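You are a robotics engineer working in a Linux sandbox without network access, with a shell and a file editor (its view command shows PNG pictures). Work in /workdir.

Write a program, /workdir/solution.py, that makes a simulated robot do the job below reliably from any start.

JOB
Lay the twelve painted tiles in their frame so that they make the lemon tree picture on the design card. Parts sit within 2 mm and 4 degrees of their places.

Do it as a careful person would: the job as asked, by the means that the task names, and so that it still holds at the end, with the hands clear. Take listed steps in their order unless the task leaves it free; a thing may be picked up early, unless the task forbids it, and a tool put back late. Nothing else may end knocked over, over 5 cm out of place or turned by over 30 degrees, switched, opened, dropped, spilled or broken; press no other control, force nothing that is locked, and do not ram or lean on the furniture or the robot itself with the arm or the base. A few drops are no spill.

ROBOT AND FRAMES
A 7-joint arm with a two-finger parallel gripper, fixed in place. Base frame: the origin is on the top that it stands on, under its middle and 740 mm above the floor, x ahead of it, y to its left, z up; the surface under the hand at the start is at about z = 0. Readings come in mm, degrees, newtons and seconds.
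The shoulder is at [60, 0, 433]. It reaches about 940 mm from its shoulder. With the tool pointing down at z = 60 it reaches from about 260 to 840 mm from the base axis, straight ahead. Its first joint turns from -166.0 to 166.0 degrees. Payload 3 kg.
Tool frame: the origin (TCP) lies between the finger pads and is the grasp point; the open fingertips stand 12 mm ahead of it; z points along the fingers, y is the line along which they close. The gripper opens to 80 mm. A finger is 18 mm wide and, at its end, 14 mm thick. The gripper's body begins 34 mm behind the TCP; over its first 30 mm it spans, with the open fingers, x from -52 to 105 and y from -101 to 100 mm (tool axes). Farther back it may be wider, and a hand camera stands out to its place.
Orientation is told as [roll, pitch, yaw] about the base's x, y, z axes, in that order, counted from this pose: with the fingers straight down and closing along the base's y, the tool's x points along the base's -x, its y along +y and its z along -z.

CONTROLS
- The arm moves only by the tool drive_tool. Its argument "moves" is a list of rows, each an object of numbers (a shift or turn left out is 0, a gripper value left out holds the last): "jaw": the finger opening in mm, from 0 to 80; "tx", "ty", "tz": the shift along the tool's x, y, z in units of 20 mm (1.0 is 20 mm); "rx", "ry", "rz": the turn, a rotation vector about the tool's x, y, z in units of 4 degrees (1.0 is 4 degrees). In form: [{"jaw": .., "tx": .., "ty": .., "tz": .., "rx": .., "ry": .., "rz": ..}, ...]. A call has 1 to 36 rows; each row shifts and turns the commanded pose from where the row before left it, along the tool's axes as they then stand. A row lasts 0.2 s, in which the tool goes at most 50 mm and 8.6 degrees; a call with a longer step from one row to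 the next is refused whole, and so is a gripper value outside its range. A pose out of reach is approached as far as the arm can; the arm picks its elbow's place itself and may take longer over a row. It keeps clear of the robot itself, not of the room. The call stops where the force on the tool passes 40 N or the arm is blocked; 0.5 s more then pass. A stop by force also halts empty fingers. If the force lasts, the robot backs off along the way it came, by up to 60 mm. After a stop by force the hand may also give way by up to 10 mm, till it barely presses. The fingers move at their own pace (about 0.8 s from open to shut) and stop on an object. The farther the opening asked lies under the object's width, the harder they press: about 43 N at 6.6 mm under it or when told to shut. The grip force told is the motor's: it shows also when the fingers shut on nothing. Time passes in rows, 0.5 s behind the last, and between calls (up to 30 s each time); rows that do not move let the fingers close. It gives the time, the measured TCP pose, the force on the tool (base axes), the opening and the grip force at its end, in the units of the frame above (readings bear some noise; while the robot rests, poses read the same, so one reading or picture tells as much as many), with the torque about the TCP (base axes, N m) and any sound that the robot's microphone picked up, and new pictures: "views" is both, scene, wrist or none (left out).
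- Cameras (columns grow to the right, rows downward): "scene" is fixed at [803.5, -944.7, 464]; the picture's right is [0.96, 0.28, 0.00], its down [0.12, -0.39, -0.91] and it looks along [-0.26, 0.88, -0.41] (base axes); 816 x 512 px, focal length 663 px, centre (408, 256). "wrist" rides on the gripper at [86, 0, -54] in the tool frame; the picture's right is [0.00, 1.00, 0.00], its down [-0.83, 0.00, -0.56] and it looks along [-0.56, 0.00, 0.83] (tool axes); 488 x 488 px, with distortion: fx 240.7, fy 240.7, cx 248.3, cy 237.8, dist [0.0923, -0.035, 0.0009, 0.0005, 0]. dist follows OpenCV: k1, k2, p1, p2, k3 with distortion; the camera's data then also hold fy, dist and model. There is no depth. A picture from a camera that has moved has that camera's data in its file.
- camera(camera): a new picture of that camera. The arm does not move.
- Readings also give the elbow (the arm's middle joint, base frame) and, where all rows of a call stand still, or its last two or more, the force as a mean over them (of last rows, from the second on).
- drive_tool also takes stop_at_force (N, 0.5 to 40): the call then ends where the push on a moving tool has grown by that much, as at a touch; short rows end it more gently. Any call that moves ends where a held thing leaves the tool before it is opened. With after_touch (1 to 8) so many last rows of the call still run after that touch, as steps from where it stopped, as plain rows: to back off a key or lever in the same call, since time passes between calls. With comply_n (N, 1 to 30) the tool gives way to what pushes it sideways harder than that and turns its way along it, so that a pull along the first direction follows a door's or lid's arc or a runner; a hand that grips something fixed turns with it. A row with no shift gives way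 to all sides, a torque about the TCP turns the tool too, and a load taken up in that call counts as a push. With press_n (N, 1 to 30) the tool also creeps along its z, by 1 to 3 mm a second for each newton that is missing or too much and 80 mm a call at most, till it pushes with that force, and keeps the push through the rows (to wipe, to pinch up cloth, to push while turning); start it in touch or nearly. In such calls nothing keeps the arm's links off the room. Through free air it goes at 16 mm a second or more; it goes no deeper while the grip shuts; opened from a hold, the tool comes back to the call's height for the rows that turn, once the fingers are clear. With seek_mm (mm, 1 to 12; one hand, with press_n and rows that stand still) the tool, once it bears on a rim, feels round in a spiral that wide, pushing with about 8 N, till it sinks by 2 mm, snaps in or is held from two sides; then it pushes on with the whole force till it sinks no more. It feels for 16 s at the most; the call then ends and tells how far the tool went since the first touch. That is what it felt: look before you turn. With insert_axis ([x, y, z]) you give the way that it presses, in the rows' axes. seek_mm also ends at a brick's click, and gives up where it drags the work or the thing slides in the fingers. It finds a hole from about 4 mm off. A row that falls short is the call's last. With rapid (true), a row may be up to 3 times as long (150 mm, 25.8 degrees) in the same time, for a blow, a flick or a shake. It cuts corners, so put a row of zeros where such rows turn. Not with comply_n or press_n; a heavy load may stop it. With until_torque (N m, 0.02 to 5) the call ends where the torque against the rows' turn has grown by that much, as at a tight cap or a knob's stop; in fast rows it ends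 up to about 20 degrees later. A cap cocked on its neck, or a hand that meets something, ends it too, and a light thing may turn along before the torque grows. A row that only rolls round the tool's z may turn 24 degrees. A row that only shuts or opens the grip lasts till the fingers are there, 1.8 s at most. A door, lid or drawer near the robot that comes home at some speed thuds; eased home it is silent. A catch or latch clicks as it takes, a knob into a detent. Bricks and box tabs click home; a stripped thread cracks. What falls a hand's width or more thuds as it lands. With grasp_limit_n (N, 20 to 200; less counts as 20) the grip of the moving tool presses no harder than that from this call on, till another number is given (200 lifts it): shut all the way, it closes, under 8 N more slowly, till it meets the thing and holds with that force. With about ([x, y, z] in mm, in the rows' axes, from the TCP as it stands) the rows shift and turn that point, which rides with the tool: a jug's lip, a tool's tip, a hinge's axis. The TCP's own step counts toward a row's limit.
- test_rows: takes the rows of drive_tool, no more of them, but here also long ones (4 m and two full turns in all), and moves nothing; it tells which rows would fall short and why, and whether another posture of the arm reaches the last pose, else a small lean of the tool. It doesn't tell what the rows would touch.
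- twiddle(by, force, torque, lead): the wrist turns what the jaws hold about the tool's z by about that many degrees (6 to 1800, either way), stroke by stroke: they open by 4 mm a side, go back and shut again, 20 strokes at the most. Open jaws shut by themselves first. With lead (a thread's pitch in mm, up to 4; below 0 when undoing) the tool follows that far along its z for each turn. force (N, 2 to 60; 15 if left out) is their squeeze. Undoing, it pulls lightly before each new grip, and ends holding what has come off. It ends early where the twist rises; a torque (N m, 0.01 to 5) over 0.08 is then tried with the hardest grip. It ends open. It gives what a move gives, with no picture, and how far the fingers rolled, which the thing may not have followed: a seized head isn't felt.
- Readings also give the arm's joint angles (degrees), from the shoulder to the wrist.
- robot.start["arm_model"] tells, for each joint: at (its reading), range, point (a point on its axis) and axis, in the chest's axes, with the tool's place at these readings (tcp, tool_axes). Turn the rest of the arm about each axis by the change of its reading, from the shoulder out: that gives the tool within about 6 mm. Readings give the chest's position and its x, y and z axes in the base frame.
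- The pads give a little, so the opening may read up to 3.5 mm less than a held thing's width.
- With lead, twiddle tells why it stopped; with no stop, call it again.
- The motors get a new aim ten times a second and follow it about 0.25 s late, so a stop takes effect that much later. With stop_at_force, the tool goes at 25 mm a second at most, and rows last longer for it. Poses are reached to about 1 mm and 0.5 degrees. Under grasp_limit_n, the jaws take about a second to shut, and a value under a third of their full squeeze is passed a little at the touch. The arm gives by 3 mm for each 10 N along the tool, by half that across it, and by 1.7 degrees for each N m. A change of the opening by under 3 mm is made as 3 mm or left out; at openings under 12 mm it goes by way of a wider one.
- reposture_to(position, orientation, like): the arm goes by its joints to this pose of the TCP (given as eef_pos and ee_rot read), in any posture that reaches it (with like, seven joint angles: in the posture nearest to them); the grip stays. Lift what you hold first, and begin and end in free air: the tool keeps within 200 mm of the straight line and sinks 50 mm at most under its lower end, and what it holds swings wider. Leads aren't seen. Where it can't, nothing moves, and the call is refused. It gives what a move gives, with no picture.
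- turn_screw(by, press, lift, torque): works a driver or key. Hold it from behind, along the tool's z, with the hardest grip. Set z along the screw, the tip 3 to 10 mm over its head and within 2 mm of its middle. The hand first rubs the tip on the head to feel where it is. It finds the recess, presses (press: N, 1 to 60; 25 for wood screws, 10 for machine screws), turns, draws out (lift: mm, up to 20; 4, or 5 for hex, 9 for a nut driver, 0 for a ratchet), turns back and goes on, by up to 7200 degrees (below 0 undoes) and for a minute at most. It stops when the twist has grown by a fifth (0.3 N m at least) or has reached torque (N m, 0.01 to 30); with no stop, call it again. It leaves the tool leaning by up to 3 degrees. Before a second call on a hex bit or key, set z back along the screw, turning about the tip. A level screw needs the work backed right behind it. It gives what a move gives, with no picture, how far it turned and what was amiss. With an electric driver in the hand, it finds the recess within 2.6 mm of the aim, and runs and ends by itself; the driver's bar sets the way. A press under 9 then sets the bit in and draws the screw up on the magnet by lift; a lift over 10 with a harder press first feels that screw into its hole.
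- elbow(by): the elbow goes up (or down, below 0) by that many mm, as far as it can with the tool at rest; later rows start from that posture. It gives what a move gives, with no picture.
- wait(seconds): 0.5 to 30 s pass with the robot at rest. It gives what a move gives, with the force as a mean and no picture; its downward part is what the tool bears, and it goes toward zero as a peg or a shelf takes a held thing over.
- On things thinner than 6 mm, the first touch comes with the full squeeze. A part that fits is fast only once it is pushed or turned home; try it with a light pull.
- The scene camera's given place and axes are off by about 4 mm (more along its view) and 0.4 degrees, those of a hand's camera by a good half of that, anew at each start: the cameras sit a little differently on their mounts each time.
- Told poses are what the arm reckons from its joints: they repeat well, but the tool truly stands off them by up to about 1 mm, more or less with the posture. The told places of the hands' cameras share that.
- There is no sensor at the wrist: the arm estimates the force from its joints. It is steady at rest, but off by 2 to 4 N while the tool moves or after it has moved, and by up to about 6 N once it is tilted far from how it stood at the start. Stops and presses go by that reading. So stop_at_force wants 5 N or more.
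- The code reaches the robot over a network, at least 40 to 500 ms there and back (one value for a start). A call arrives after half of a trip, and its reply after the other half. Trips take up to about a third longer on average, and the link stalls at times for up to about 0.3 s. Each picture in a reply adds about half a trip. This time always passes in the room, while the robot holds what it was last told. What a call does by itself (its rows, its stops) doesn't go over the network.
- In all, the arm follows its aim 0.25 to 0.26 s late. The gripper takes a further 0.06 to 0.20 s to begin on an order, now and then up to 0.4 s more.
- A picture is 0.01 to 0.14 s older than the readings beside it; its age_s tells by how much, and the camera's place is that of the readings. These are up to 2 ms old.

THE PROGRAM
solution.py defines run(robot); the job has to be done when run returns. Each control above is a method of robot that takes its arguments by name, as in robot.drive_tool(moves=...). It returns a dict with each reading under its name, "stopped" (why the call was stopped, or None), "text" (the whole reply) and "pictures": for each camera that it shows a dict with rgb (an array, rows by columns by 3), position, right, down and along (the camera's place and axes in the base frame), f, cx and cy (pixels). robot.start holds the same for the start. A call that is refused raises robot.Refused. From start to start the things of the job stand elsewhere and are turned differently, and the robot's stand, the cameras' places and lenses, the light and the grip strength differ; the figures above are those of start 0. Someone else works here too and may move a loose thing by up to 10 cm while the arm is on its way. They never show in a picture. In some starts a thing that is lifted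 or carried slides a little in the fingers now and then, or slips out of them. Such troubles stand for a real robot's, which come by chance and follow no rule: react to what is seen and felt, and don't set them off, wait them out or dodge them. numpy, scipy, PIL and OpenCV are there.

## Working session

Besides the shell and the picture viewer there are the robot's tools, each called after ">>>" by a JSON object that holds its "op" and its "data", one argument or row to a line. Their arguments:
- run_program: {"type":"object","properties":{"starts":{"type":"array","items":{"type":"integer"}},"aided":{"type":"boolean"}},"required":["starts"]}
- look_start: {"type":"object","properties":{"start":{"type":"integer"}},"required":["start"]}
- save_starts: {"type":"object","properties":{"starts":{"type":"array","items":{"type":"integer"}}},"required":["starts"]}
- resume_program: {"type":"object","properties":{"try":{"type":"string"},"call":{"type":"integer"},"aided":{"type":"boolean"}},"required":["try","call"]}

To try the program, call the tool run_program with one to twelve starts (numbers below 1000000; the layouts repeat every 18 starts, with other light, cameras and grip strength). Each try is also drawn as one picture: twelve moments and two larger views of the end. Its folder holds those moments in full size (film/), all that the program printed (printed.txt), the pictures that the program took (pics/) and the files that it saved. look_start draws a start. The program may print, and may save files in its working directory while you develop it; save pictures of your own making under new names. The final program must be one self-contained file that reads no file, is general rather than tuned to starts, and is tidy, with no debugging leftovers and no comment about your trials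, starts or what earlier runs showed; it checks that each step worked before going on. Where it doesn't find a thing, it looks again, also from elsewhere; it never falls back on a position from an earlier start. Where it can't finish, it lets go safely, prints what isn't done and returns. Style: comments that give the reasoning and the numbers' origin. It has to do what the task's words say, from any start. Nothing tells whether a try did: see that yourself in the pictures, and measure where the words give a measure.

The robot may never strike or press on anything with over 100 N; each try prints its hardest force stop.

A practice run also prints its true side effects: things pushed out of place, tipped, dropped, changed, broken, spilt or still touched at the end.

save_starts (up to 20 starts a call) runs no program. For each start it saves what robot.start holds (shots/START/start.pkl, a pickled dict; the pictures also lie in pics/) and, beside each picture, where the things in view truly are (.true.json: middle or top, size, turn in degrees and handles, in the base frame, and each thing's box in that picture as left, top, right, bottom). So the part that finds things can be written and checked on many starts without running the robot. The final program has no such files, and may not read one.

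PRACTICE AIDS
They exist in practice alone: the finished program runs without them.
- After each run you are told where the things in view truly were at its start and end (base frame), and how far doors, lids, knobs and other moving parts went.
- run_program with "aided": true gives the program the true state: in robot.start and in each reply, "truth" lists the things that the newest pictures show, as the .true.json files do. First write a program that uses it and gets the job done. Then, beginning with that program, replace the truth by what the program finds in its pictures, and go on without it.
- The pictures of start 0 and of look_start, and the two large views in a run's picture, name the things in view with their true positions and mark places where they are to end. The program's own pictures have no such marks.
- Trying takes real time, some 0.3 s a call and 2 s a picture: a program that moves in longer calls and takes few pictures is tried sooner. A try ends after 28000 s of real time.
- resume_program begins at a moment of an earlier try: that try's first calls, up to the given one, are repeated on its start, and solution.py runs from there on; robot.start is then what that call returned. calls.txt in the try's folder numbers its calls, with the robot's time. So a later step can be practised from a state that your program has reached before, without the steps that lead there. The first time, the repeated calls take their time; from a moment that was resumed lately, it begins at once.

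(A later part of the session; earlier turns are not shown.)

View /workdir/dev/ov0.png

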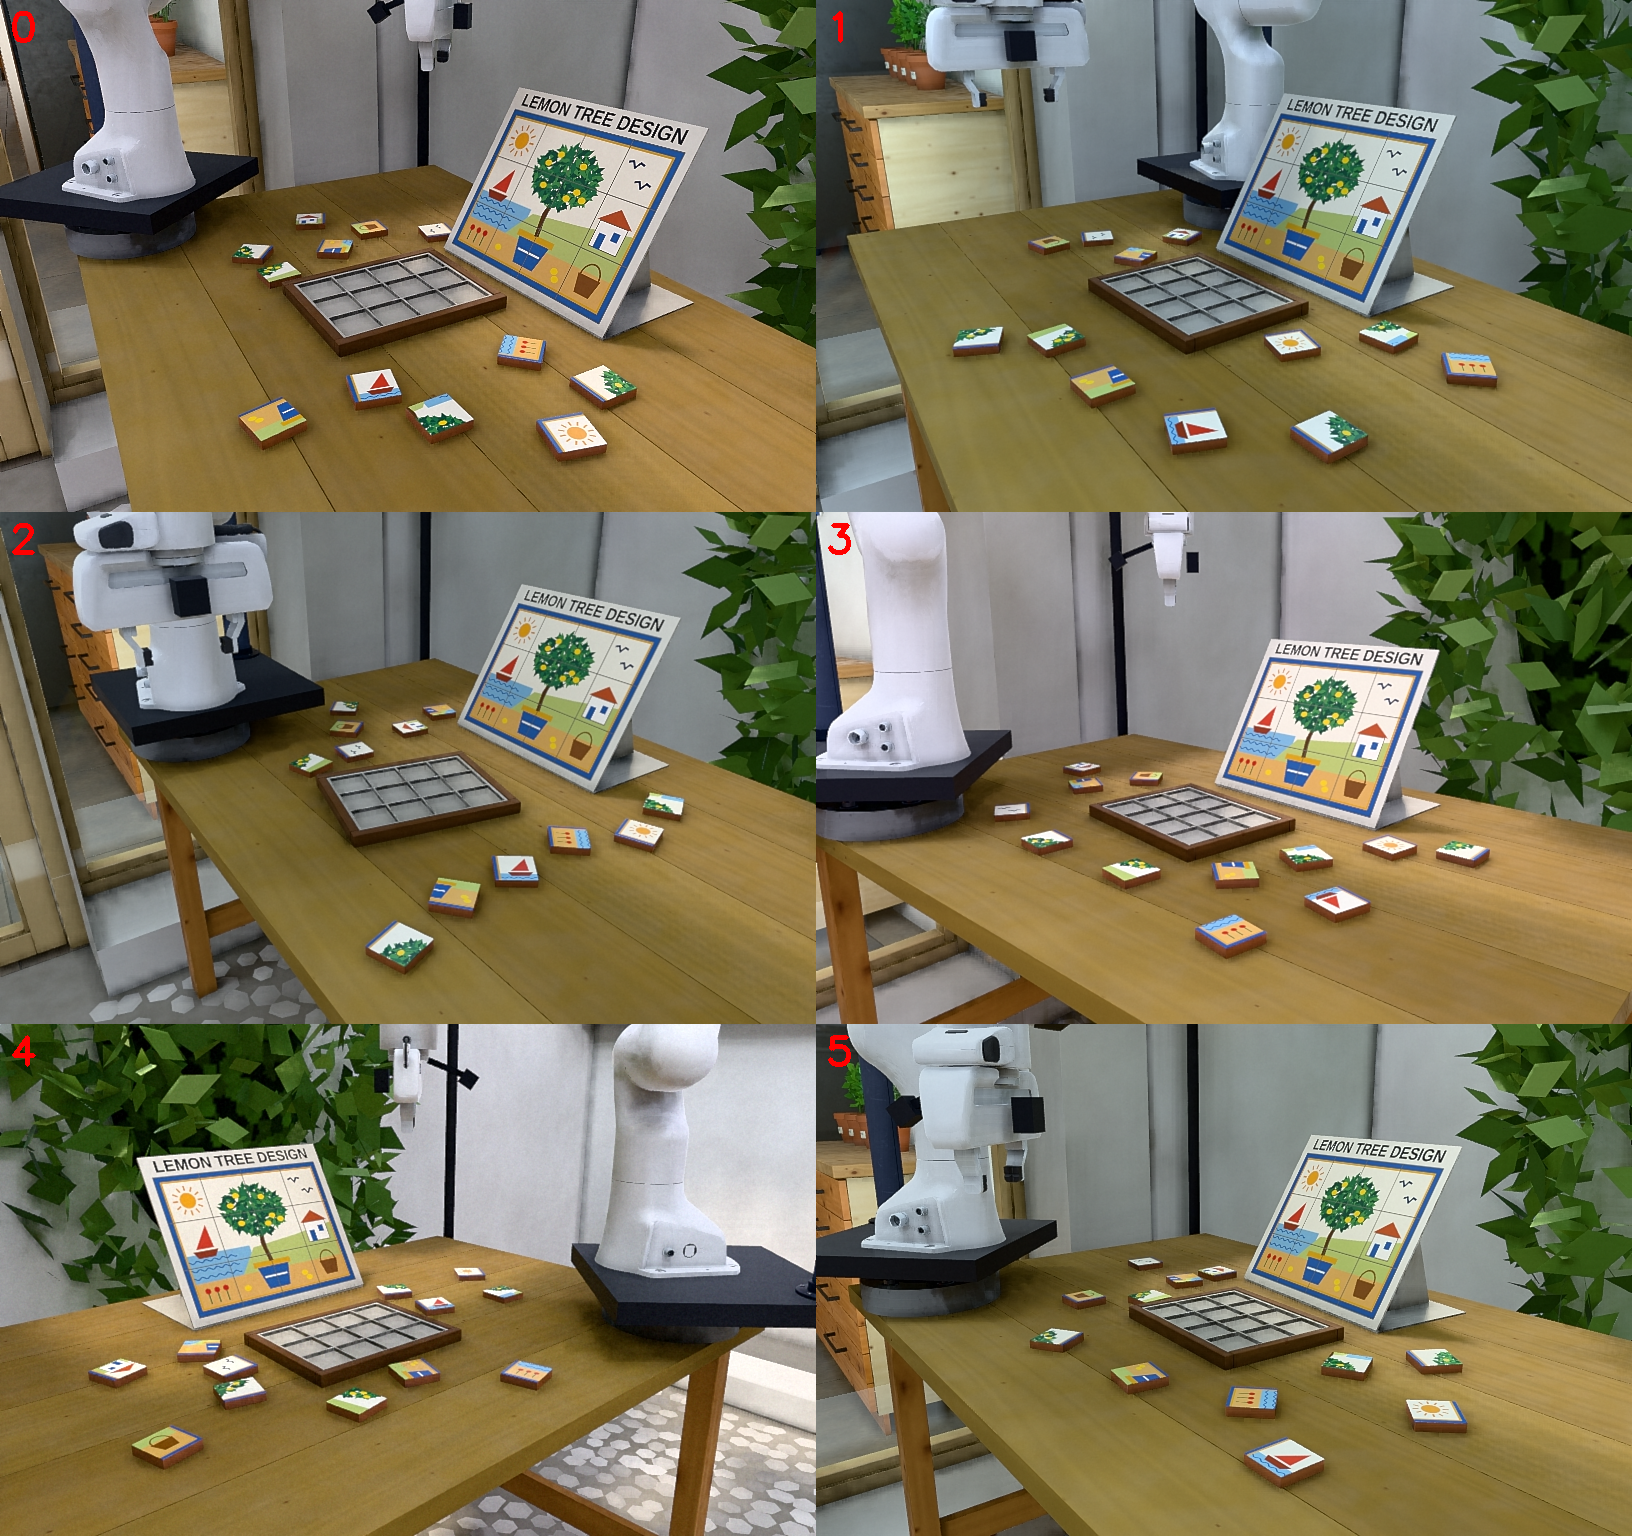

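View /workdir/dev/ov1.png

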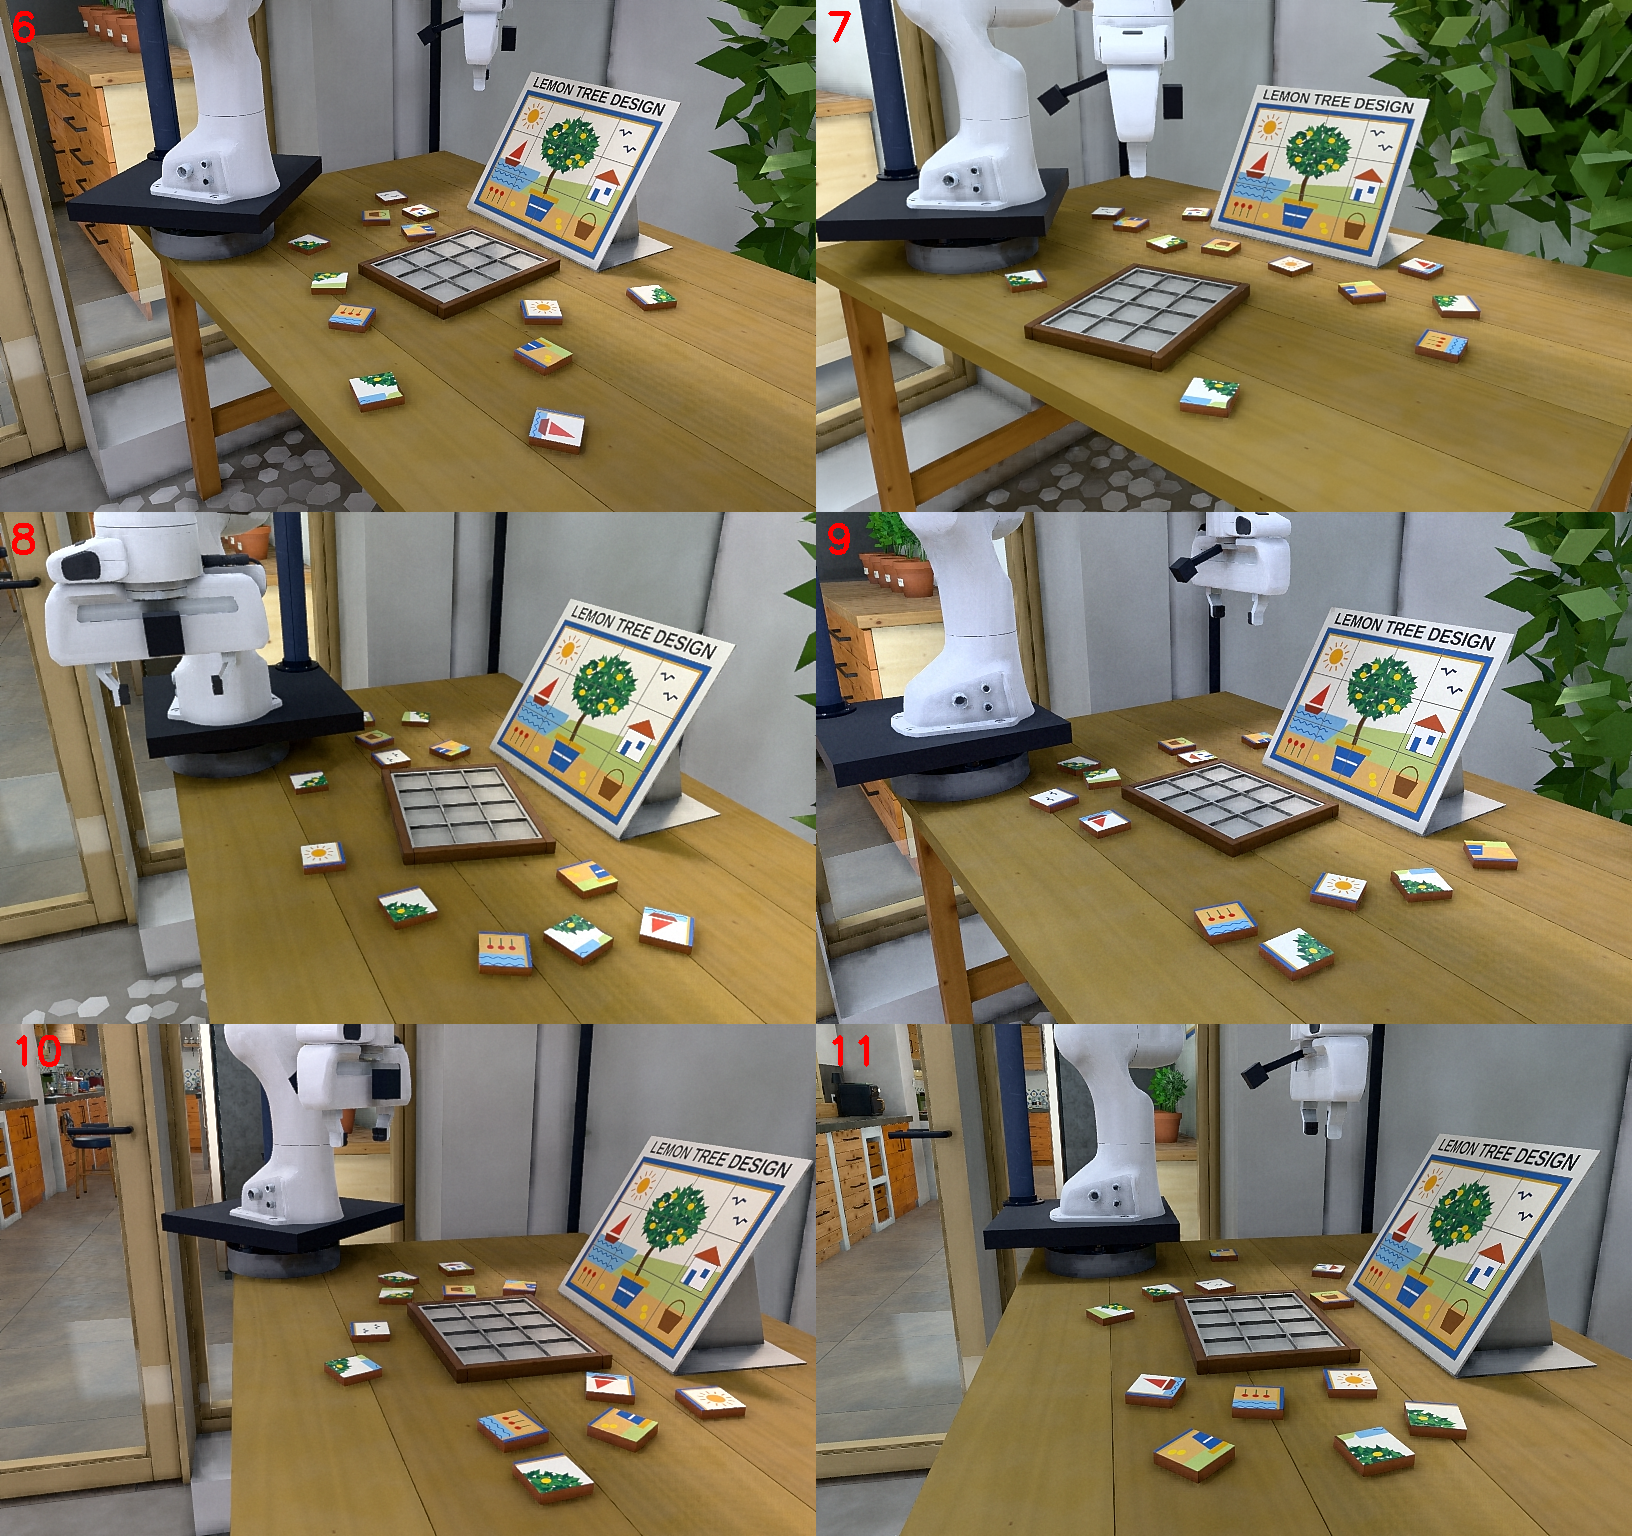

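View /workdir/dev/ov2.png

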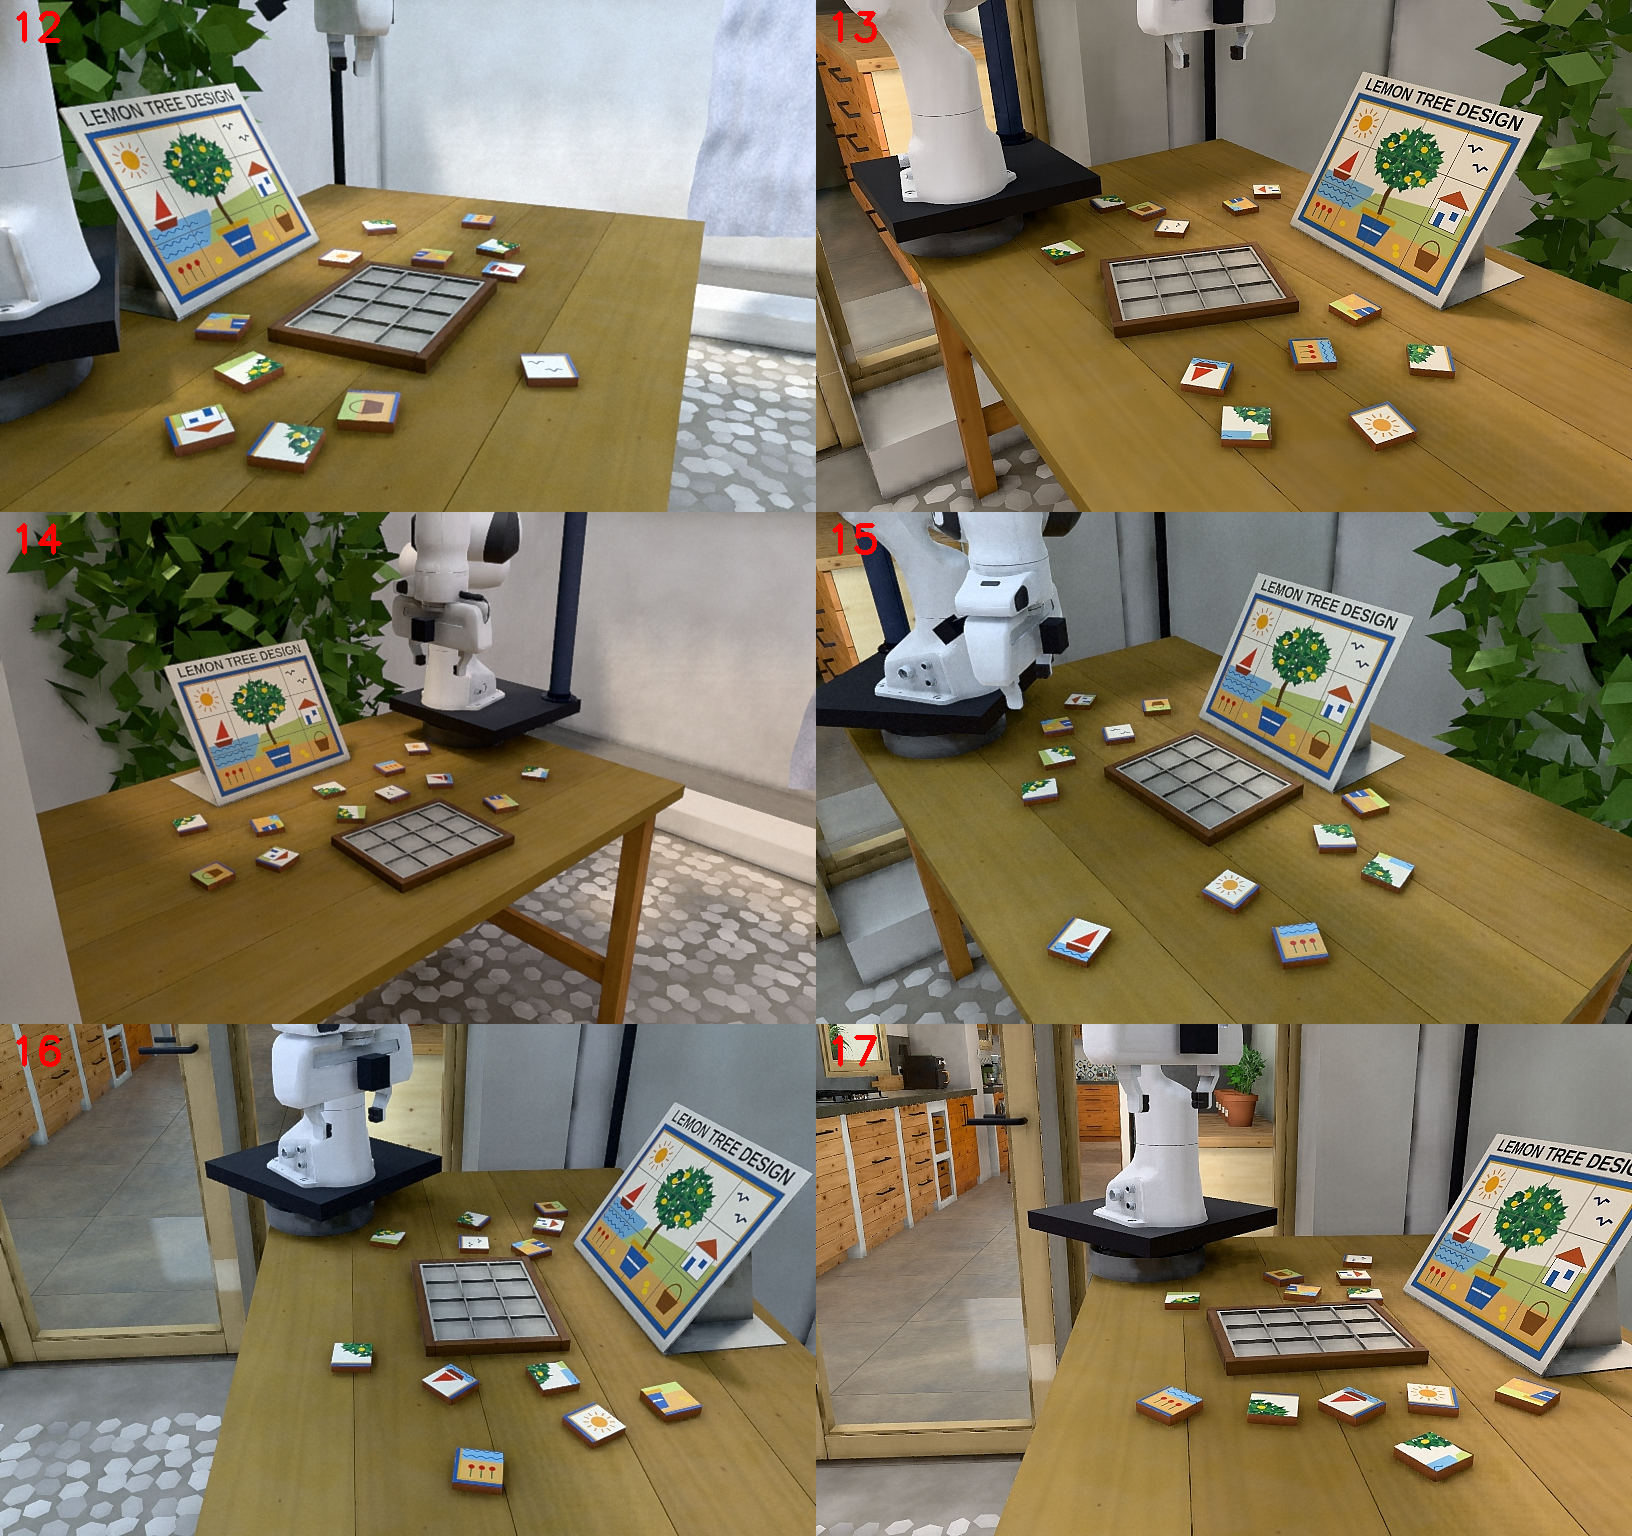

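```bash
cd /workdir; cat > dev/lay.py <<'E'
import pickle, json, numpy as np, cv2
def proj(p,P):
    d=np.asarray(P,float)-p['position']; z=d@p['along']
    return np.stack([p['cx']+p['f']*(d@p['right'])/z,p['cy']+p['f']*(d@p['down'])/z],-1)
for s in range(18):
    t=json.load(open(f'shots/{s}/pics/000_scene.true.json'))['things']
    T=[(x['centre'][0],x['centre'][1],x['yaw']) for x in t if x['name']=='painted tile']
    T.sort(key=lambda a:np.hypot(a[0]-60,a[1]))
    print(s,'near',[(int(a[0]),int(a[1]),int(a[2]),int(np.hypot(a[0]-60,a[1]))) for a in T if np.hypot(a[0]-60,a[1])<270],'far',[(int(np.hypot(a[0]-60,a[1])),int((a[2]-np.degrees(np.arctan2(a[1],a[0]-60))+45)%90-45)) for a in T if np.hypot(a[0]-60,a[1])>740])
ims=[]
for s in (0,13,15,12,14,4):
    d=pickle.load(open(f'shots/{s}/start.pkl','rb')); p=d['pictures']['scene']
    im=p['rgb'][:,:,::-1]
    c=proj(p,[20,0,70]); 
    M=np.float32([[2,0,-2*c[0]+330],[0,2,-2*c[1]+220]])
    o=cv2.warpAffine(im,M,(660,440),flags=cv2.INTER_CUBIC)
    o=(255*(o/255.)**0.6).astype(np.uint8)
    for z in (75,100):
        Q=proj(p,[[170,150,z],[170,-150,z],[-170,-150,z],[-170,150,z]]); Q=Q*2+M[:,2]
        cv2.polylines(o,[np.int32(Q)],True,(0,0,255),1)
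    ims.append(o)
cv2.imwrite('dev/t.png',np.vstack([np.hstack(ims[0:2]),np.hstack(ims[2:4]),np.hstack(ims[4:6])]))
E
python3 dev/lay.py
```

```text
0 near [(260, -29, -82, 202)] far [(820, -25), (830, -33)]
1 near [(84, -176, 29, 177)] far [(752, 20), (757, 32)]
2 near [(254, 128, 107, 232)] far [(779, -10), (811, -7)]
3 near [(192, 2, 13, 132), (275, -144, -52, 258)] far [(823, -28)]
4 near [(271, -111, -137, 238)] far [(784, 21), (818, 42)]
5 near [(267, 2, -44, 207)] far [(748, -4), (773, 31), (811, 29)]
6 near [(190, -17, -30, 131), (279, 132, -75, 255), (271, -165, 11, 267)] far []
7 near [(116, -164, -69, 173), (273, 122, 64, 245), (224, 208, -16, 264)] far [(759, 0), (759, 17)]
8 near [(188, 106, 87, 166), (51, 264, 19, 264)] far [(754, 14)]
9 near [(177, -79, -77, 141), (181, -160, -16, 200), (80, -201, -77, 201)] far [(748, 42), (808, 19)]
10 near [(265, 6, -21, 205), (316, -80, -153, 268)] far [(781, 15), (801, -31), (819, -4)]
11 near [(250, -2, 86, 190), (102, -243, -73, 246), (195, -225, 19, 262)] far [(760, 39), (787, -39), (806, -3)]
12 near [(261, 28, -29, 202), (271, -100, -152, 233), (209, -197, -174, 247)] far [(777, 26)]
13 near [(206, 108, -178, 181), (57, 268, 176, 268)] far [(791, -28), (797, 18)]
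14 near [(178, 7, -33, 118), (313, 51, 170, 258)] far [(801, -9)]
15 near [(211, 24, 29, 152), (250, -89, -58, 209), (221, 146, 89, 217)] far [(741, 43), (785, -35), (811, -4)]
16 near [(195, -9, 23, 135), (269, 165, -79, 266)] far [(741, -20)]
17 near [(210, -119, -139, 191), (256, 92, -18, 216)] far []
```

View /workdir/dev/t.png

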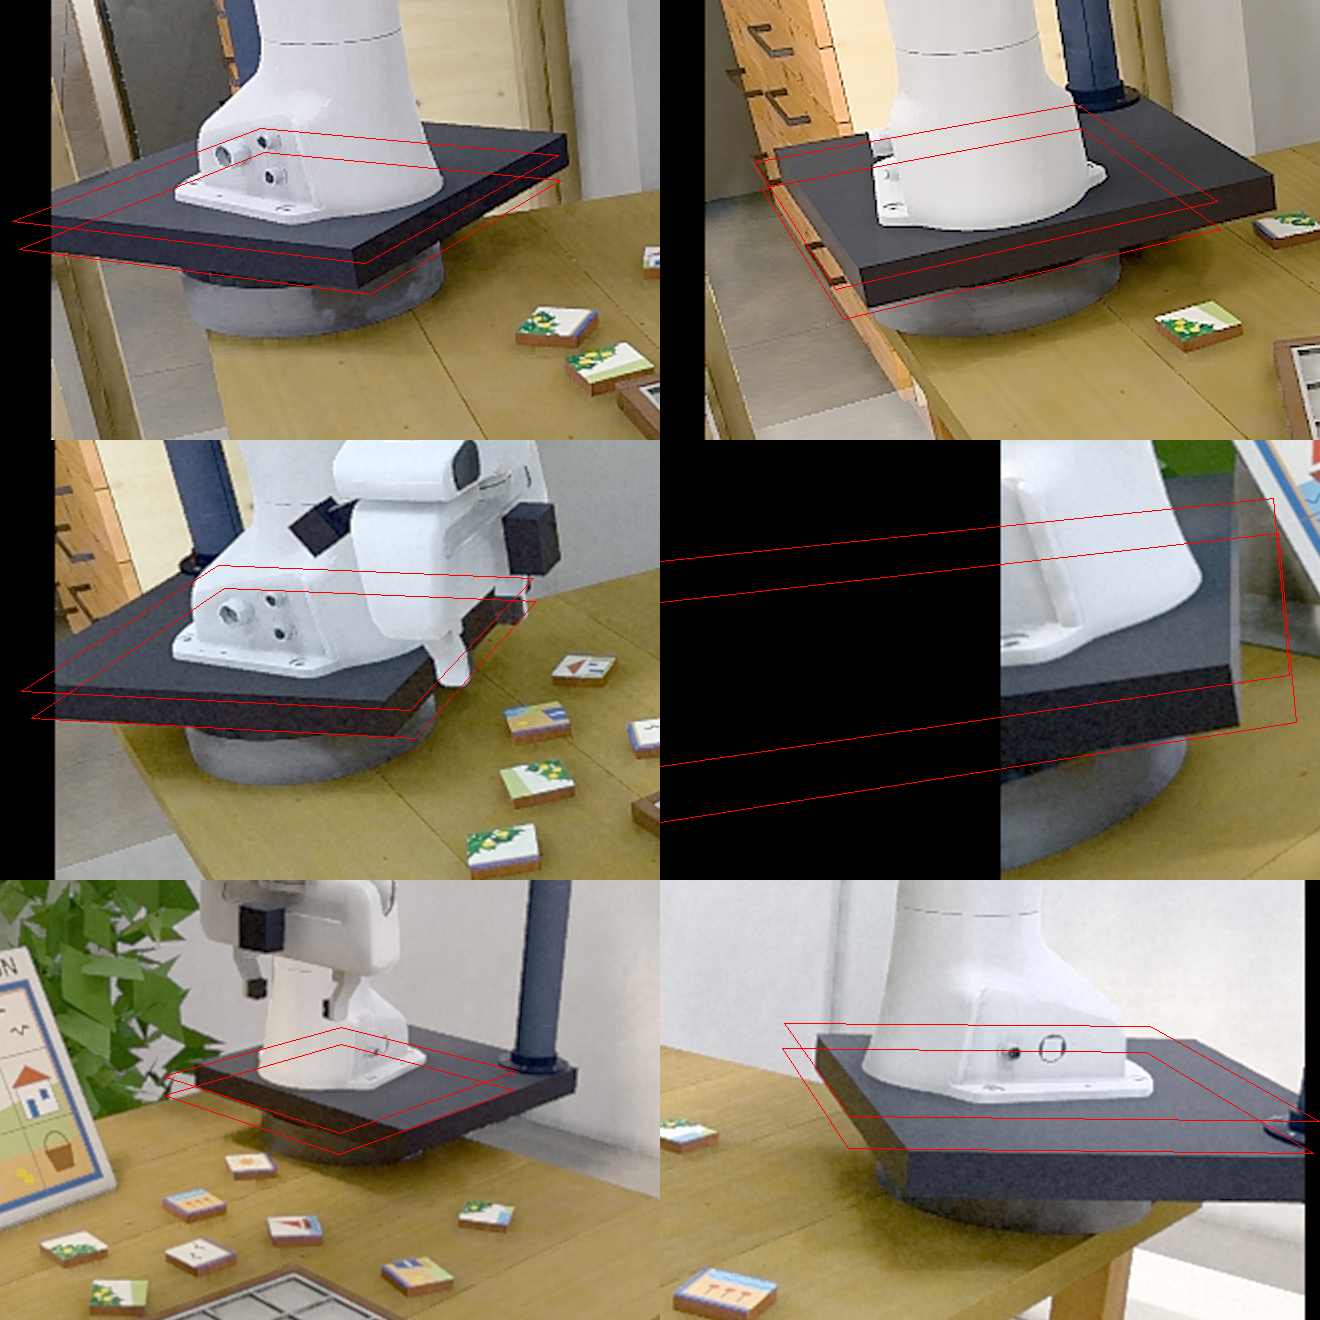

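```bash
cd /workdir; cat > dev/tri.py <<'E'
import pickle, numpy as np
def proj(p,P):
    d=np.asarray(P,float)-p['position']; z=d@p['along']
    return np.stack([p['cx']+p['f']*(d@p['right'])/z,p['cy']+p['f']*(d@p['down'])/z],-1)
def ray(s,u,v):
    p=pickle.load(open(f'shots/{s}/start.pkl','rb'))['pictures']['scene']
    c=proj(p,[20,0,70]); u=(u+2*c[0]-330)/2; v=(v+2*c[1]-220)/2
    d=p['along']+p['right']*(u-p['cx'])/p['f']+p['down']*(v-p['cy'])/p['f']
    return p['position'],d/np.linalg.norm(d)
def tri(L):
    A=np.zeros((3,3));b=np.zeros(3)
    for l in L:
        o,d=ray(*l);M=np.eye(3)-np.outer(d,d);A+=M;b+=M@o
    return np.linalg.solve(A,b).round(0)
print('A top',tri([(0,353,250),(13,202,268),(15,385,263),(12,568,225),(4,158,155),(14,198,185)]))
print('A bot',tri([(0,358,288),(13,208,306),(15,390,297),(12,578,285)]))
print('B top',tri([(0,566,133),(13,612,173),(4,248,273),(14,408,232)]))
print('B bot',tri([(0,568,165),(13,615,208),(4,252,318),(14,407,265)]))
print('C top',tri([(13,484,98),(14,577,187)]))
print('D top',tri([(13,112,148),(4,535,160)]))
E
python3 dev/tri.py
cat > dev/base.py <<'E'
import numpy as np, cv2, pickle
from scipy.spatial.transform import Rotation as Rot
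R0=np.diag([-1.,1.,-1.])
def rot_of(rpy): return Rot.from_euler('xyz',rpy,degrees=True).as_matrix()@R0
def ori(yaw,pitch=0,roll=0): return rot_of([roll,pitch,yaw])
class Arm:
    def __init__(s,robot):
        s.r=robot; s.last=robot.start; s.n=0
    @property
    def p(s): return np.array(s.last['eef_pos'],float)
    @property
    def R(s): return rot_of(s.last['ee_rot'])
    def rows(s,p,R,step=40,turn=7):
        p0,Rs=s.p,s.R; p=np.array(p,float)
        rv=Rot.from_matrix(Rs.T@R).as_rotvec()
        n=int(max(1,np.ceil(np.linalg.norm(p-p0)/step),np.ceil(np.degrees(np.linalg.norm(rv))/turn)))
        out=[]
        for i in range(n):
            Ri=Rs@Rot.from_rotvec(rv*i/n).as_matrix()
            t=Ri.T@(p-p0)/n/20; w=np.degrees(rv)/n/4
            out.append(dict(tx=t[0],ty=t[1],tz=t[2],rx=w[0],ry=w[1],rz=w[2]))
        return [{k:float(v) for k,v in r.items()} for r in out]
    def go(s,p,R,step=40,turn=7,jaw=None,**kw):
        rows=s.rows(p,R,step,turn)
        if jaw is not None: rows[0]['jaw']=jaw
        while rows:
            s.last=s.r.drive_tool(moves=rows[:36],**kw); rows=rows[36:]
            if s.last['stopped']: break
        print('go',np.round(p,1),'->',s.last['eef_pos'],s.last['ee_rot'],'F',s.last['ft_force'],'q',s.last['joint angles'],s.last['stopped'],'t',s.last['time'])
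        return s.last
    def jaw(s,w,**kw):
        s.last=s.r.drive_tool(moves=[{'jaw':w}],**kw); print('jaw',w,s.last['gripper_width'],s.last['grip_force'],s.last['eef_pos'],s.last['ft_force'])
    def shot(s,cam='wrist',name=None):
        r=s.r.camera(camera=cam); p=r['pictures'][cam]
        pickle.dump(dict(pic=p,state={k:v for k,v in s.last.items() if k!='pictures'},truth=r.get('truth')),open(f'shot_{s.n:02d}.pkl','wb')); s.n+=1
        return r
E
cat dev/base.py > solution.py; cat >> solution.py <<'E'
def run(robot):
    a=Arm(robot); T=robot.start['truth']
    print(type(T)); print(str(T)[:600])
    things=T['things'] if isinstance(T,dict) else T
    f=[t for t in things if t['name']=='tile frame'][0]; c=np.array(f['centre']); y=f['yaw']
    def look(campos,R):
        a.go(np.array(campos)-R@np.array([86,0,-54.]),R); r=a.shot(); return r
    r=look([c[0],c[1],330],ori(46,34))
    print({k:v for k,v in r.items() if k not in('pictures','truth')})
    look([c[0],c[1],190],ori(46,34))
    look([c[0]-50,c[1]-50,130],ori(46,20))
    a.go([c[0],c[1],120],ori(46)); a.shot(); a.shot('scene')
    a.go([c[0],c[1],60],ori(46)); a.shot()
    a.go([c[0],c[1],120],ori(-44)); a.shot(); a.shot('scene')
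    a.go([c[0],c[1],150],ori(46))
    a.jaw(0); a.shot()
    u=np.array([np.cos(np.radians(y)),np.sin(np.radians(y)),0]); v=np.array([-u[1],u[0],0])
    for (i,j) in [(29,0),(0,0),(29,29),(124,0),(0,-150)]:
        q=c+u*i+v*j
        a.go([q[0],q[1],45],ori(46))
        r=a.go([q[0],q[1],5],ori(46),step=2,stop_at_force=6)
        print(r['text'])
        a.last=robot.wait(seconds=1); print(a.last['eef_pos'],a.last['ft_force'])
        a.go([q[0],q[1],45],ori(46))
    a.jaw(80)
    a.go([c[0],c[1],250],ori(46))
    # card
    look([600,-95,300],ori(49,-20))
E
```

```text
A top [ 140. -126.  100.]
A bot [ 141. -129.   68.]
B top [140. 217. 108.]
B bot [137. 218.  73.]
C top [-187.  225.  104.]
D top [-204. -129.   96.]
```

>>> {"op": "run_program", "data": {
  "starts": [0],
  "aided": true
}}

```text
start 0: the program ran to its end; ended at 64 s after 41 calls; force stops 0; side effects: none; picture: runs/003_start0/film.png
truly, at the start (base frame, mm): tile frame middle [534.0, -112.0, 10.0], turned 46.0 degrees; painted tile middle [809.0, -359.0, 6.0], turned 31.0 degrees; painted tile middle [260.0, -29.0, 6.0], turned -82.0 degrees; painted tile middle [839.0, -259.0, 6.0], turned 136.0 degrees; painted tile middle [536.0, 153.0, 6.0], turned -55.0 degrees; painted tile middle [584.0, -339.0, 6.0], turned 32.0 degrees; painted tile middle [671.0, -369.0, 6.0], turned -134.0 degrees; painted tile middle [339.0, -91.0, 6.0], turned 50.0 degrees; painted tile middle [291.0, 140.0, 6.0], turned 22.0 degrees; painted tile middle [739.0, -212.0, 7.0], turned 89.0 degrees; painted tile middle [386.0, 29.0, 7.0], turned -78.0 degrees; painted tile middle [500.0, -427.0, 7.0], turned -124.0 degrees; painted tile middle [412.0, 132.0, 7.0], turned 131.0 degrees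; design card middle [763.0, 46.0, 133.0], turned -41.0 degrees
truly, at the end (base frame, mm): tile frame middle [534.0, -112.0, 10.0], turned 46.0 degrees; painted tile middle [809.0, -359.0, 6.0], turned 31.0 degrees; painted tile middle [260.0, -29.0, 6.0], turned -82.0 degrees; painted tile middle [839.0, -259.0, 6.0], turned 136.0 degrees; painted tile middle [536.0, 153.0, 6.0], turned -55.0 degrees; painted tile middle [584.0, -339.0, 6.0], turned 32.0 degrees; painted tile middle [671.0, -369.0, 6.0], turned -134.0 degrees; painted tile middle [339.0, -91.0, 6.0], turned 50.0 degrees; painted tile middle [291.0, 140.0, 6.0], turned 22.0 degrees; painted tile middle [739.0, -212.0, 7.0], turned 89.0 degrees; painted tile middle [386.0, 29.0, 7.0], turned -78.0 degrees; painted tile middle [500.0, -427.0, 7.0], turned -124.0 degrees; painted tile middle [412.0, 132.0, 7.0], turned 131.0 degrees; design card middle [763.0, 46.0, 133.0], turned -41.0 degrees
, -0.1, 46.2] F [0.1, 0.6, 0.6] q [-8.2, 47.7, 4.4, 116.5, -11.4, 16.2, -40.4] stopped in row 9: the force on the tool changed by as much as was asked; the commanded pose now lies on the row's line, as far along as the tool got t 44.3
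time: 44.3
eef_pos: [620.3, -22.8, 31.9]
ee_rot: [0.0, -0.1, 46.2]
ft_force: [0.1, 0.6, 0.6]
moment: [-0.16, 0.11, 0.07]
gripper_width: 0.0
grip_force: 33.4
joint angles: [-8.2, 47.7, 4.4, 116.5, -11.4, 16.2, -40.4]
elbow: [347.1, -34.9, 585.1]
joints allow a turn about the tool's z of: [210.0, -200.0]
chest position: [0.1, -0.1, 432.8]
chest axes: [[1.0, 0.0, 0.0], [0.0, 1.0, 0.0], [0.0, 0.0, 1.0]]
stopped in row 9: the force on the tool changed by as much as was asked; the commanded pose now lies on the row's line, as far along as the tool got
[620.3, -22.8, 31.9] [0.2, 0.6, 0.4]
go [620.1 -22.8  45. ] -> [619.8, -22.5, 44.7] [0.1, -0.1, 45.7] F [0.3, 1.3, -0.3] q [-8.4, 45.7, 4.7, 117.7, -11.1, 17.0, -40.1] None t 47.0
go [ 641.9 -216.2   45. ] -> [642.3, -215.2, 45.0] [-0.2, 0.1, 46.2] F [-0.1, -0.9, 0.1] q [-26.9, 51.5, 6.1, 104.1, -11.9, 24.9, -58.6] None t 49.5
go [ 641.9 -216.2    5. ] -> [642.9, -215.2, 12.0] [0.1, 0.0, 45.9] F [-0.2, 0.4, 1.6] q [-26.6, 56.4, 5.7, 100.8, -11.9, 23.5, -58.4] stopped in row 21: the force on the tool changed by as much as was asked; the commanded pose now lies on the row's line, as far along as the tool got t 54.3
time: 54.3
eef_pos: [642.9, -215.2, 12.0]
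ee_rot: [0.1, 0.0, 45.9]
ft_force: [-0.2, 0.4, 1.6]
moment: [-0.14, -0.1, 0.09]
gripper_width: 0.0
grip_force: 33.0
joint angles: [-26.6, 56.4, 5.7, 100.8, -11.9, 23.5, -58.4]
elbow: [340.0, -130.9, 539.0]
joints allow a turn about the tool's z of: [220.0, -180.0]
chest position: [0.1, -0.1, 432.8]
chest axes: [[1.0, 0.0, 0.0], [0.0, 1.0, 0.0], [0.0, 0.0, 1.0]]
stopped in row 21: the force on the tool changed by as much as was asked; the commanded pose now lies on the row's line, as far along as the tool got
[642.9, -215.2, 12.0] [0.2, 0.5, 1.1]
go [ 641.9 -216.2   45. ] -> [640.9, -217.7, 44.0] [0.2, 0.0, 45.9] F [-0.3, -0.1, 0.8] q [-27.5, 51.6, 6.4, 103.9, -11.7, 25.3, -58.8] None t 57.8
jaw 80 80.1 0.1 [641.1, -217.8, 44.3] [-0.4, -0.1, 1.0]
go [ 534. -112.  250.] -> [533.1, -111.6, 250.2] [0.0, -0.1, 45.9] F [-0.1, -0.2, -0.1] q [-28.1, 7.5, 14.5, 140.1, -3.3, 32.6, -56.8] None t 61.5
go [665.1 -20.1 278.7] -> [666.7, -19.6, 279.4] [0.1, -19.9, 48.9] F [-0.3, -1.0, 1.5] q [-27.9, 19.3, 24.6, 123.2, 17.4, 28.5, -68.7] None t 63.3
```

```bash
cd /workdir; ls runs/003_start0 runs/003_start0/pics | head -60; grep -v '^\(time\|eef\|ee_\|ft_\|mom\|grip\|joint\|elbow\|chest\|stopped\)' runs/003_start0/printed.txt | cut -c1-330; python3 -c "
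import cv2,glob,numpy as np
f=sorted(glob.glob('runs/003_start0/pics/*wrist.png')); print(f)
ims=[cv2.resize(cv2.imread(x),None,fx=1.4,fy=1.4,interpolation=cv2.INTER_CUBIC) for x in f[-8:]]
cv2.imwrite('dev/t.png',np.vstack([np.hstack(ims[0:2]),np.hstack(ims[2:4])]))
cv2.imwrite('dev/t2.png',np.vstack([np.hstack(ims[4:6]),np.hstack(ims[6:8])]))
"
```

```text
runs/003_start0:
calls.txt
film
film.png
pics
printed.txt
shot_00.pkl
shot_01.pkl
shot_02.pkl
shot_03.pkl
shot_04.pkl
shot_05.pkl
shot_06.pkl
shot_07.pkl
shot_08.pkl
shot_09.pkl
solution.py

runs/003_start0/pics:
000_scene.json
000_scene.png
000_wrist.json
000_wrist.png
002_wrist.json
002_wrist.png
004_wrist.json
004_wrist.png
007_wrist.json
007_wrist.png
009_wrist.json
009_wrist.png
010_scene.json
010_scene.png
012_wrist.json
012_wrist.png
015_wrist.json
015_wrist.png
016_scene.json
016_scene.png
020_wrist.json
020_wrist.png
051_wrist.json
051_wrist.png
<class 'list'>
[{'name': 'tile frame', 'centre': [534.0, -112.0, 10.0], 'size': [266.0, 208.0, 20.0], 'yaw': 46.0, 'tilt': 0, 'foot_top_z': [0.0, 20.0]}, {'name': 'painted tile', 'centre': [809.0, -359.0, 6.0], 'size': [54.0, 54.0, 12.0], 'yaw': 31.0, 'tilt': 0, 'foot_top_z': [0.0, 12.0]}, {'name': 'painted tile', 'centre': [260.0, -29.0, 6.0]
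go [562.6 -82.4 237.1] -> [563.0, -82.9, 236.7] [0.3, 34.0, 46.2] F [0.4, 1.6, -0.4] q [4.6, 22.9, -6.5, 117.5, -24.1, 66.0, -32.9] None t 2.5
{'stopped': None, 'text': 'taken', 'taken': ''}
go [562.6 -82.4  97.1] -> [562.9, -82.3, 97.2] [-0.3, 34.0, 45.8] F [-0.6, 1.5, -1.2] q [4.1, 40.4, -6.7, 113.9, -25.8, 52.7, -27.1] None t 4.4
go [ 527.3 -117.2   49.8] -> [527.5, -116.4, 49.7] [0.2, 19.9, 46.3] F [-1.2, 0.5, -0.3] q [-4.8, 40.4, -6.3, 125.3, -26.5, 28.4, -31.4] None t 6.2
go [ 534. -112.  120.] -> [533.9, -112.8, 120.3] [-0.4, 0.1, 45.9] F [0.0, 0.5, -0.2] q [-24.0, 27.7, 8.2, 137.2, -15.5, 15.5, -47.7] None t 7.9
go [ 534. -112.   60.] -> [533.7, -111.3, 60.3] [0.1, 0.0, 45.9] F [-0.9, 0.3, 1.4] q [-21.2, 37.7, 4.9, 133.1, -17.5, 9.8, -46.0] None t 9.8
go [ 534. -112.  120.] -> [533.8, -112.5, 119.9] [0.3, -0.1, -44.2] F [-1.2, 0.6, 0.2] q [-2.9, 27.8, -8.0, 137.2, 14.7, 15.5, 20.0] None t 13.7
go [ 534. -112.  150.] -> [533.9, -112.0, 149.9] [0.0, 0.2, 46.3] F [-0.4, 0.1, 0.7] q [-22.6, 22.7, 7.9, 138.5, -9.7, 19.3, -52.5] None t 17.9
jaw 0 0.0 33.2 [534.0, -112.0, 149.8] [-0.5, 0.2, 0.5]
go [554.1 -91.1  45. ] -> [553.9, -90.9, 45.0] [0.1, 0.3, 46.2] F [-0.8, 0.4, 0.8] q [-15.7, 41.2, 3.2, 129.1, -12.9, 10.2, -46.7] None t 21.1
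go [554.1 -91.1   5. ] -> [554.6, -90.5, 24.0] [0.4, 0.0, 45.7] F [-0.1, 0.5, 1.2] q [-15.8, 44.7, 3.1, 127.1, -12.9, 8.8, -46.5] stopped in row 14: the force on the tool changed by as much as was asked; the commanded pose now lies on the row's line, as far along as the tool got t 24.6
[554.6, -90.9, 24.0] [-0.2, -0.1, 0.7]
go [554.1 -91.1  45. ] -> [553.0, -91.1, 44.3] [-0.3, -0.3, 46.2] F [-1.5, -0.6, 1.0] q [-16.0, 41.3, 3.3, 129.5, -13.1, 9.2, -46.8] None t 27.4
go [ 534. -112.   45.] -> [534.4, -112.0, 46.0] [0.0, 0.1, 46.2] F [0.1, -0.1, 0.2] q [-18.7, 40.1, 2.9, 132.0, -14.0, 8.2, -48.8] None t 28.3
go [ 534. -112.    5.] -> [535.0, -112.2, 30.1] [0.0, 0.2, 46.1] F [-0.9, -0.5, 1.5] q [-18.0, 42.8, 2.3, 130.5, -14.2, 7.0, -48.4] stopped in row 10: the force on the tool changed by as much as was asked; the commanded pose now lies on the row's line, as far along as the tool got t 31.1
[535.0, -112.3, 30.1] [-0.8, -0.7, 1.3]
go [ 534. -112.   45.] -> [533.4, -112.2, 45.1] [-0.1, 0.1, 45.6] F [0.0, 0.7, 0.5] q [-18.5, 40.2, 2.7, 132.1, -13.9, 8.0, -48.2] None t 33.8
go [533.3 -71.   45. ] -> [532.8, -70.9, 44.8] [-0.1, 0.2, 46.1] F [-0.1, -0.8, 0.3] q [-13.0, 39.7, 2.1, 133.7, -13.4, 6.8, -44.1] None t 35.0
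go [533.3 -71.    5. ] -> [533.2, -71.0, 29.9] [0.4, -0.1, 46.1] F [0.4, -0.7, 0.9] q [-13.6, 42.3, 2.5, 132.1, -13.5, 6.1, -44.5] stopped in row 10: the force on the tool changed by as much as was asked; the commanded pose now lies on the row's line, as far along as the tool got t 37.7
[533.2, -71.0, 29.9] [0.3, -0.9, 0.6]
go [533.3 -71.   45. ] -> [533.3, -70.7, 44.8] [-0.2, 0.1, 46.1] F [0.5, -0.8, 1.2] q [-13.2, 39.7, 2.3, 133.6, -13.6, 6.8, -44.0] None t 40.4
go [620.1 -22.8  45. ] -> [620.9, -22.6, 46.0] [-0.1, 0.2, 46.1] F [-0.5, -1.0, 0.5] q [-8.0, 45.5, 4.4, 117.5, -11.3, 17.4, -40.2] None t 41.7
go [620.1 -22.8   5. ] -> [620.3, -22.8, 31.9] [0.0, -0.1, 46.2] F [0.1, 0.6, 0.6] q [-8.2, 47.7, 4.4, 116.5, -11.4, 16.2, -40.4] stopped in row 9: the force on the tool changed by as much as was asked; the commanded pose now lies on the row's line, as far along as the tool got t 44.3
[620.3, -22.8, 31.9] [0.2, 0.6, 0.4]
go [620.1 -22.8  45. ] -> [619.8, -22.5, 44.7] [0.1, -0.1, 45.7] F [0.3, 1.3, -0.3] q [-8.4, 45.7, 4.7, 117.7, -11.1, 17.0, -40.1] None t 47.0
go [ 641.9 -216.2   45. ] -> [642.3, -215.2, 45.0] [-0.2, 0.1, 46.2] F [-0.1, -0.9, 0.1] q [-26.9, 51.5, 6.1, 104.1, -11.9, 24.9, -58.6] None t 49.5
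go [ 641.9 -216.2    5. ] -> [642.9, -215.2, 12.0] [0.1, 0.0, 45.9] F [-0.2, 0.4, 1.6] q [-26.6, 56.4, 5.7, 100.8, -11.9, 23.5, -58.4] stopped in row 21: the force on the tool changed by as much as was asked; the commanded pose now lies on the row's line, as far along as the tool got t 54.3
[642.9, -215.2, 12.0] [0.2, 0.5, 1.1]
go [ 641.9 -216.2   45. ] -> [640.9, -217.7, 44.0] [0.2, 0.0, 45.9] F [-0.3, -0.1, 0.8] q [-27.5, 51.6, 6.4, 103.9, -11.7, 25.3, -58.8] None t 57.8
jaw 80 80.1 0.1 [641.1, -217.8, 44.3] [-0.4, -0.1, 1.0]
go [ 534. -112.  250.] -> [533.1, -111.6, 250.2] [0.0, -0.1, 45.9] F [-0.1, -0.2, -0.1] q [-28.1, 7.5, 14.5, 140.1, -3.3, 32.6, -56.8] None t 61.5
go [665.1 -20.1 278.7] -> [666.7, -19.6, 279.4] [0.1, -19.9, 48.9] F [-0.3, -1.0, 1.5] q [-27.9, 19.3, 24.6, 123.2, 17.4, 28.5, -68.7] None t 63.3
['runs/003_start0/pics/000_wrist.png', 'runs/003_start0/pics/002_wrist.png', 'runs/003_start0/pics/004_wrist.png', 'runs/003_start0/pics/007_wrist.png', 'runs/003_start0/pics/009_wrist.png', 'runs/003_start0/pics/012_wrist.png', 'runs/003_start0/pics/015_wrist.png', 'runs/003_start0/pics/020_wrist.png', 'runs/003_start0/pics/051_wrist.png']
```

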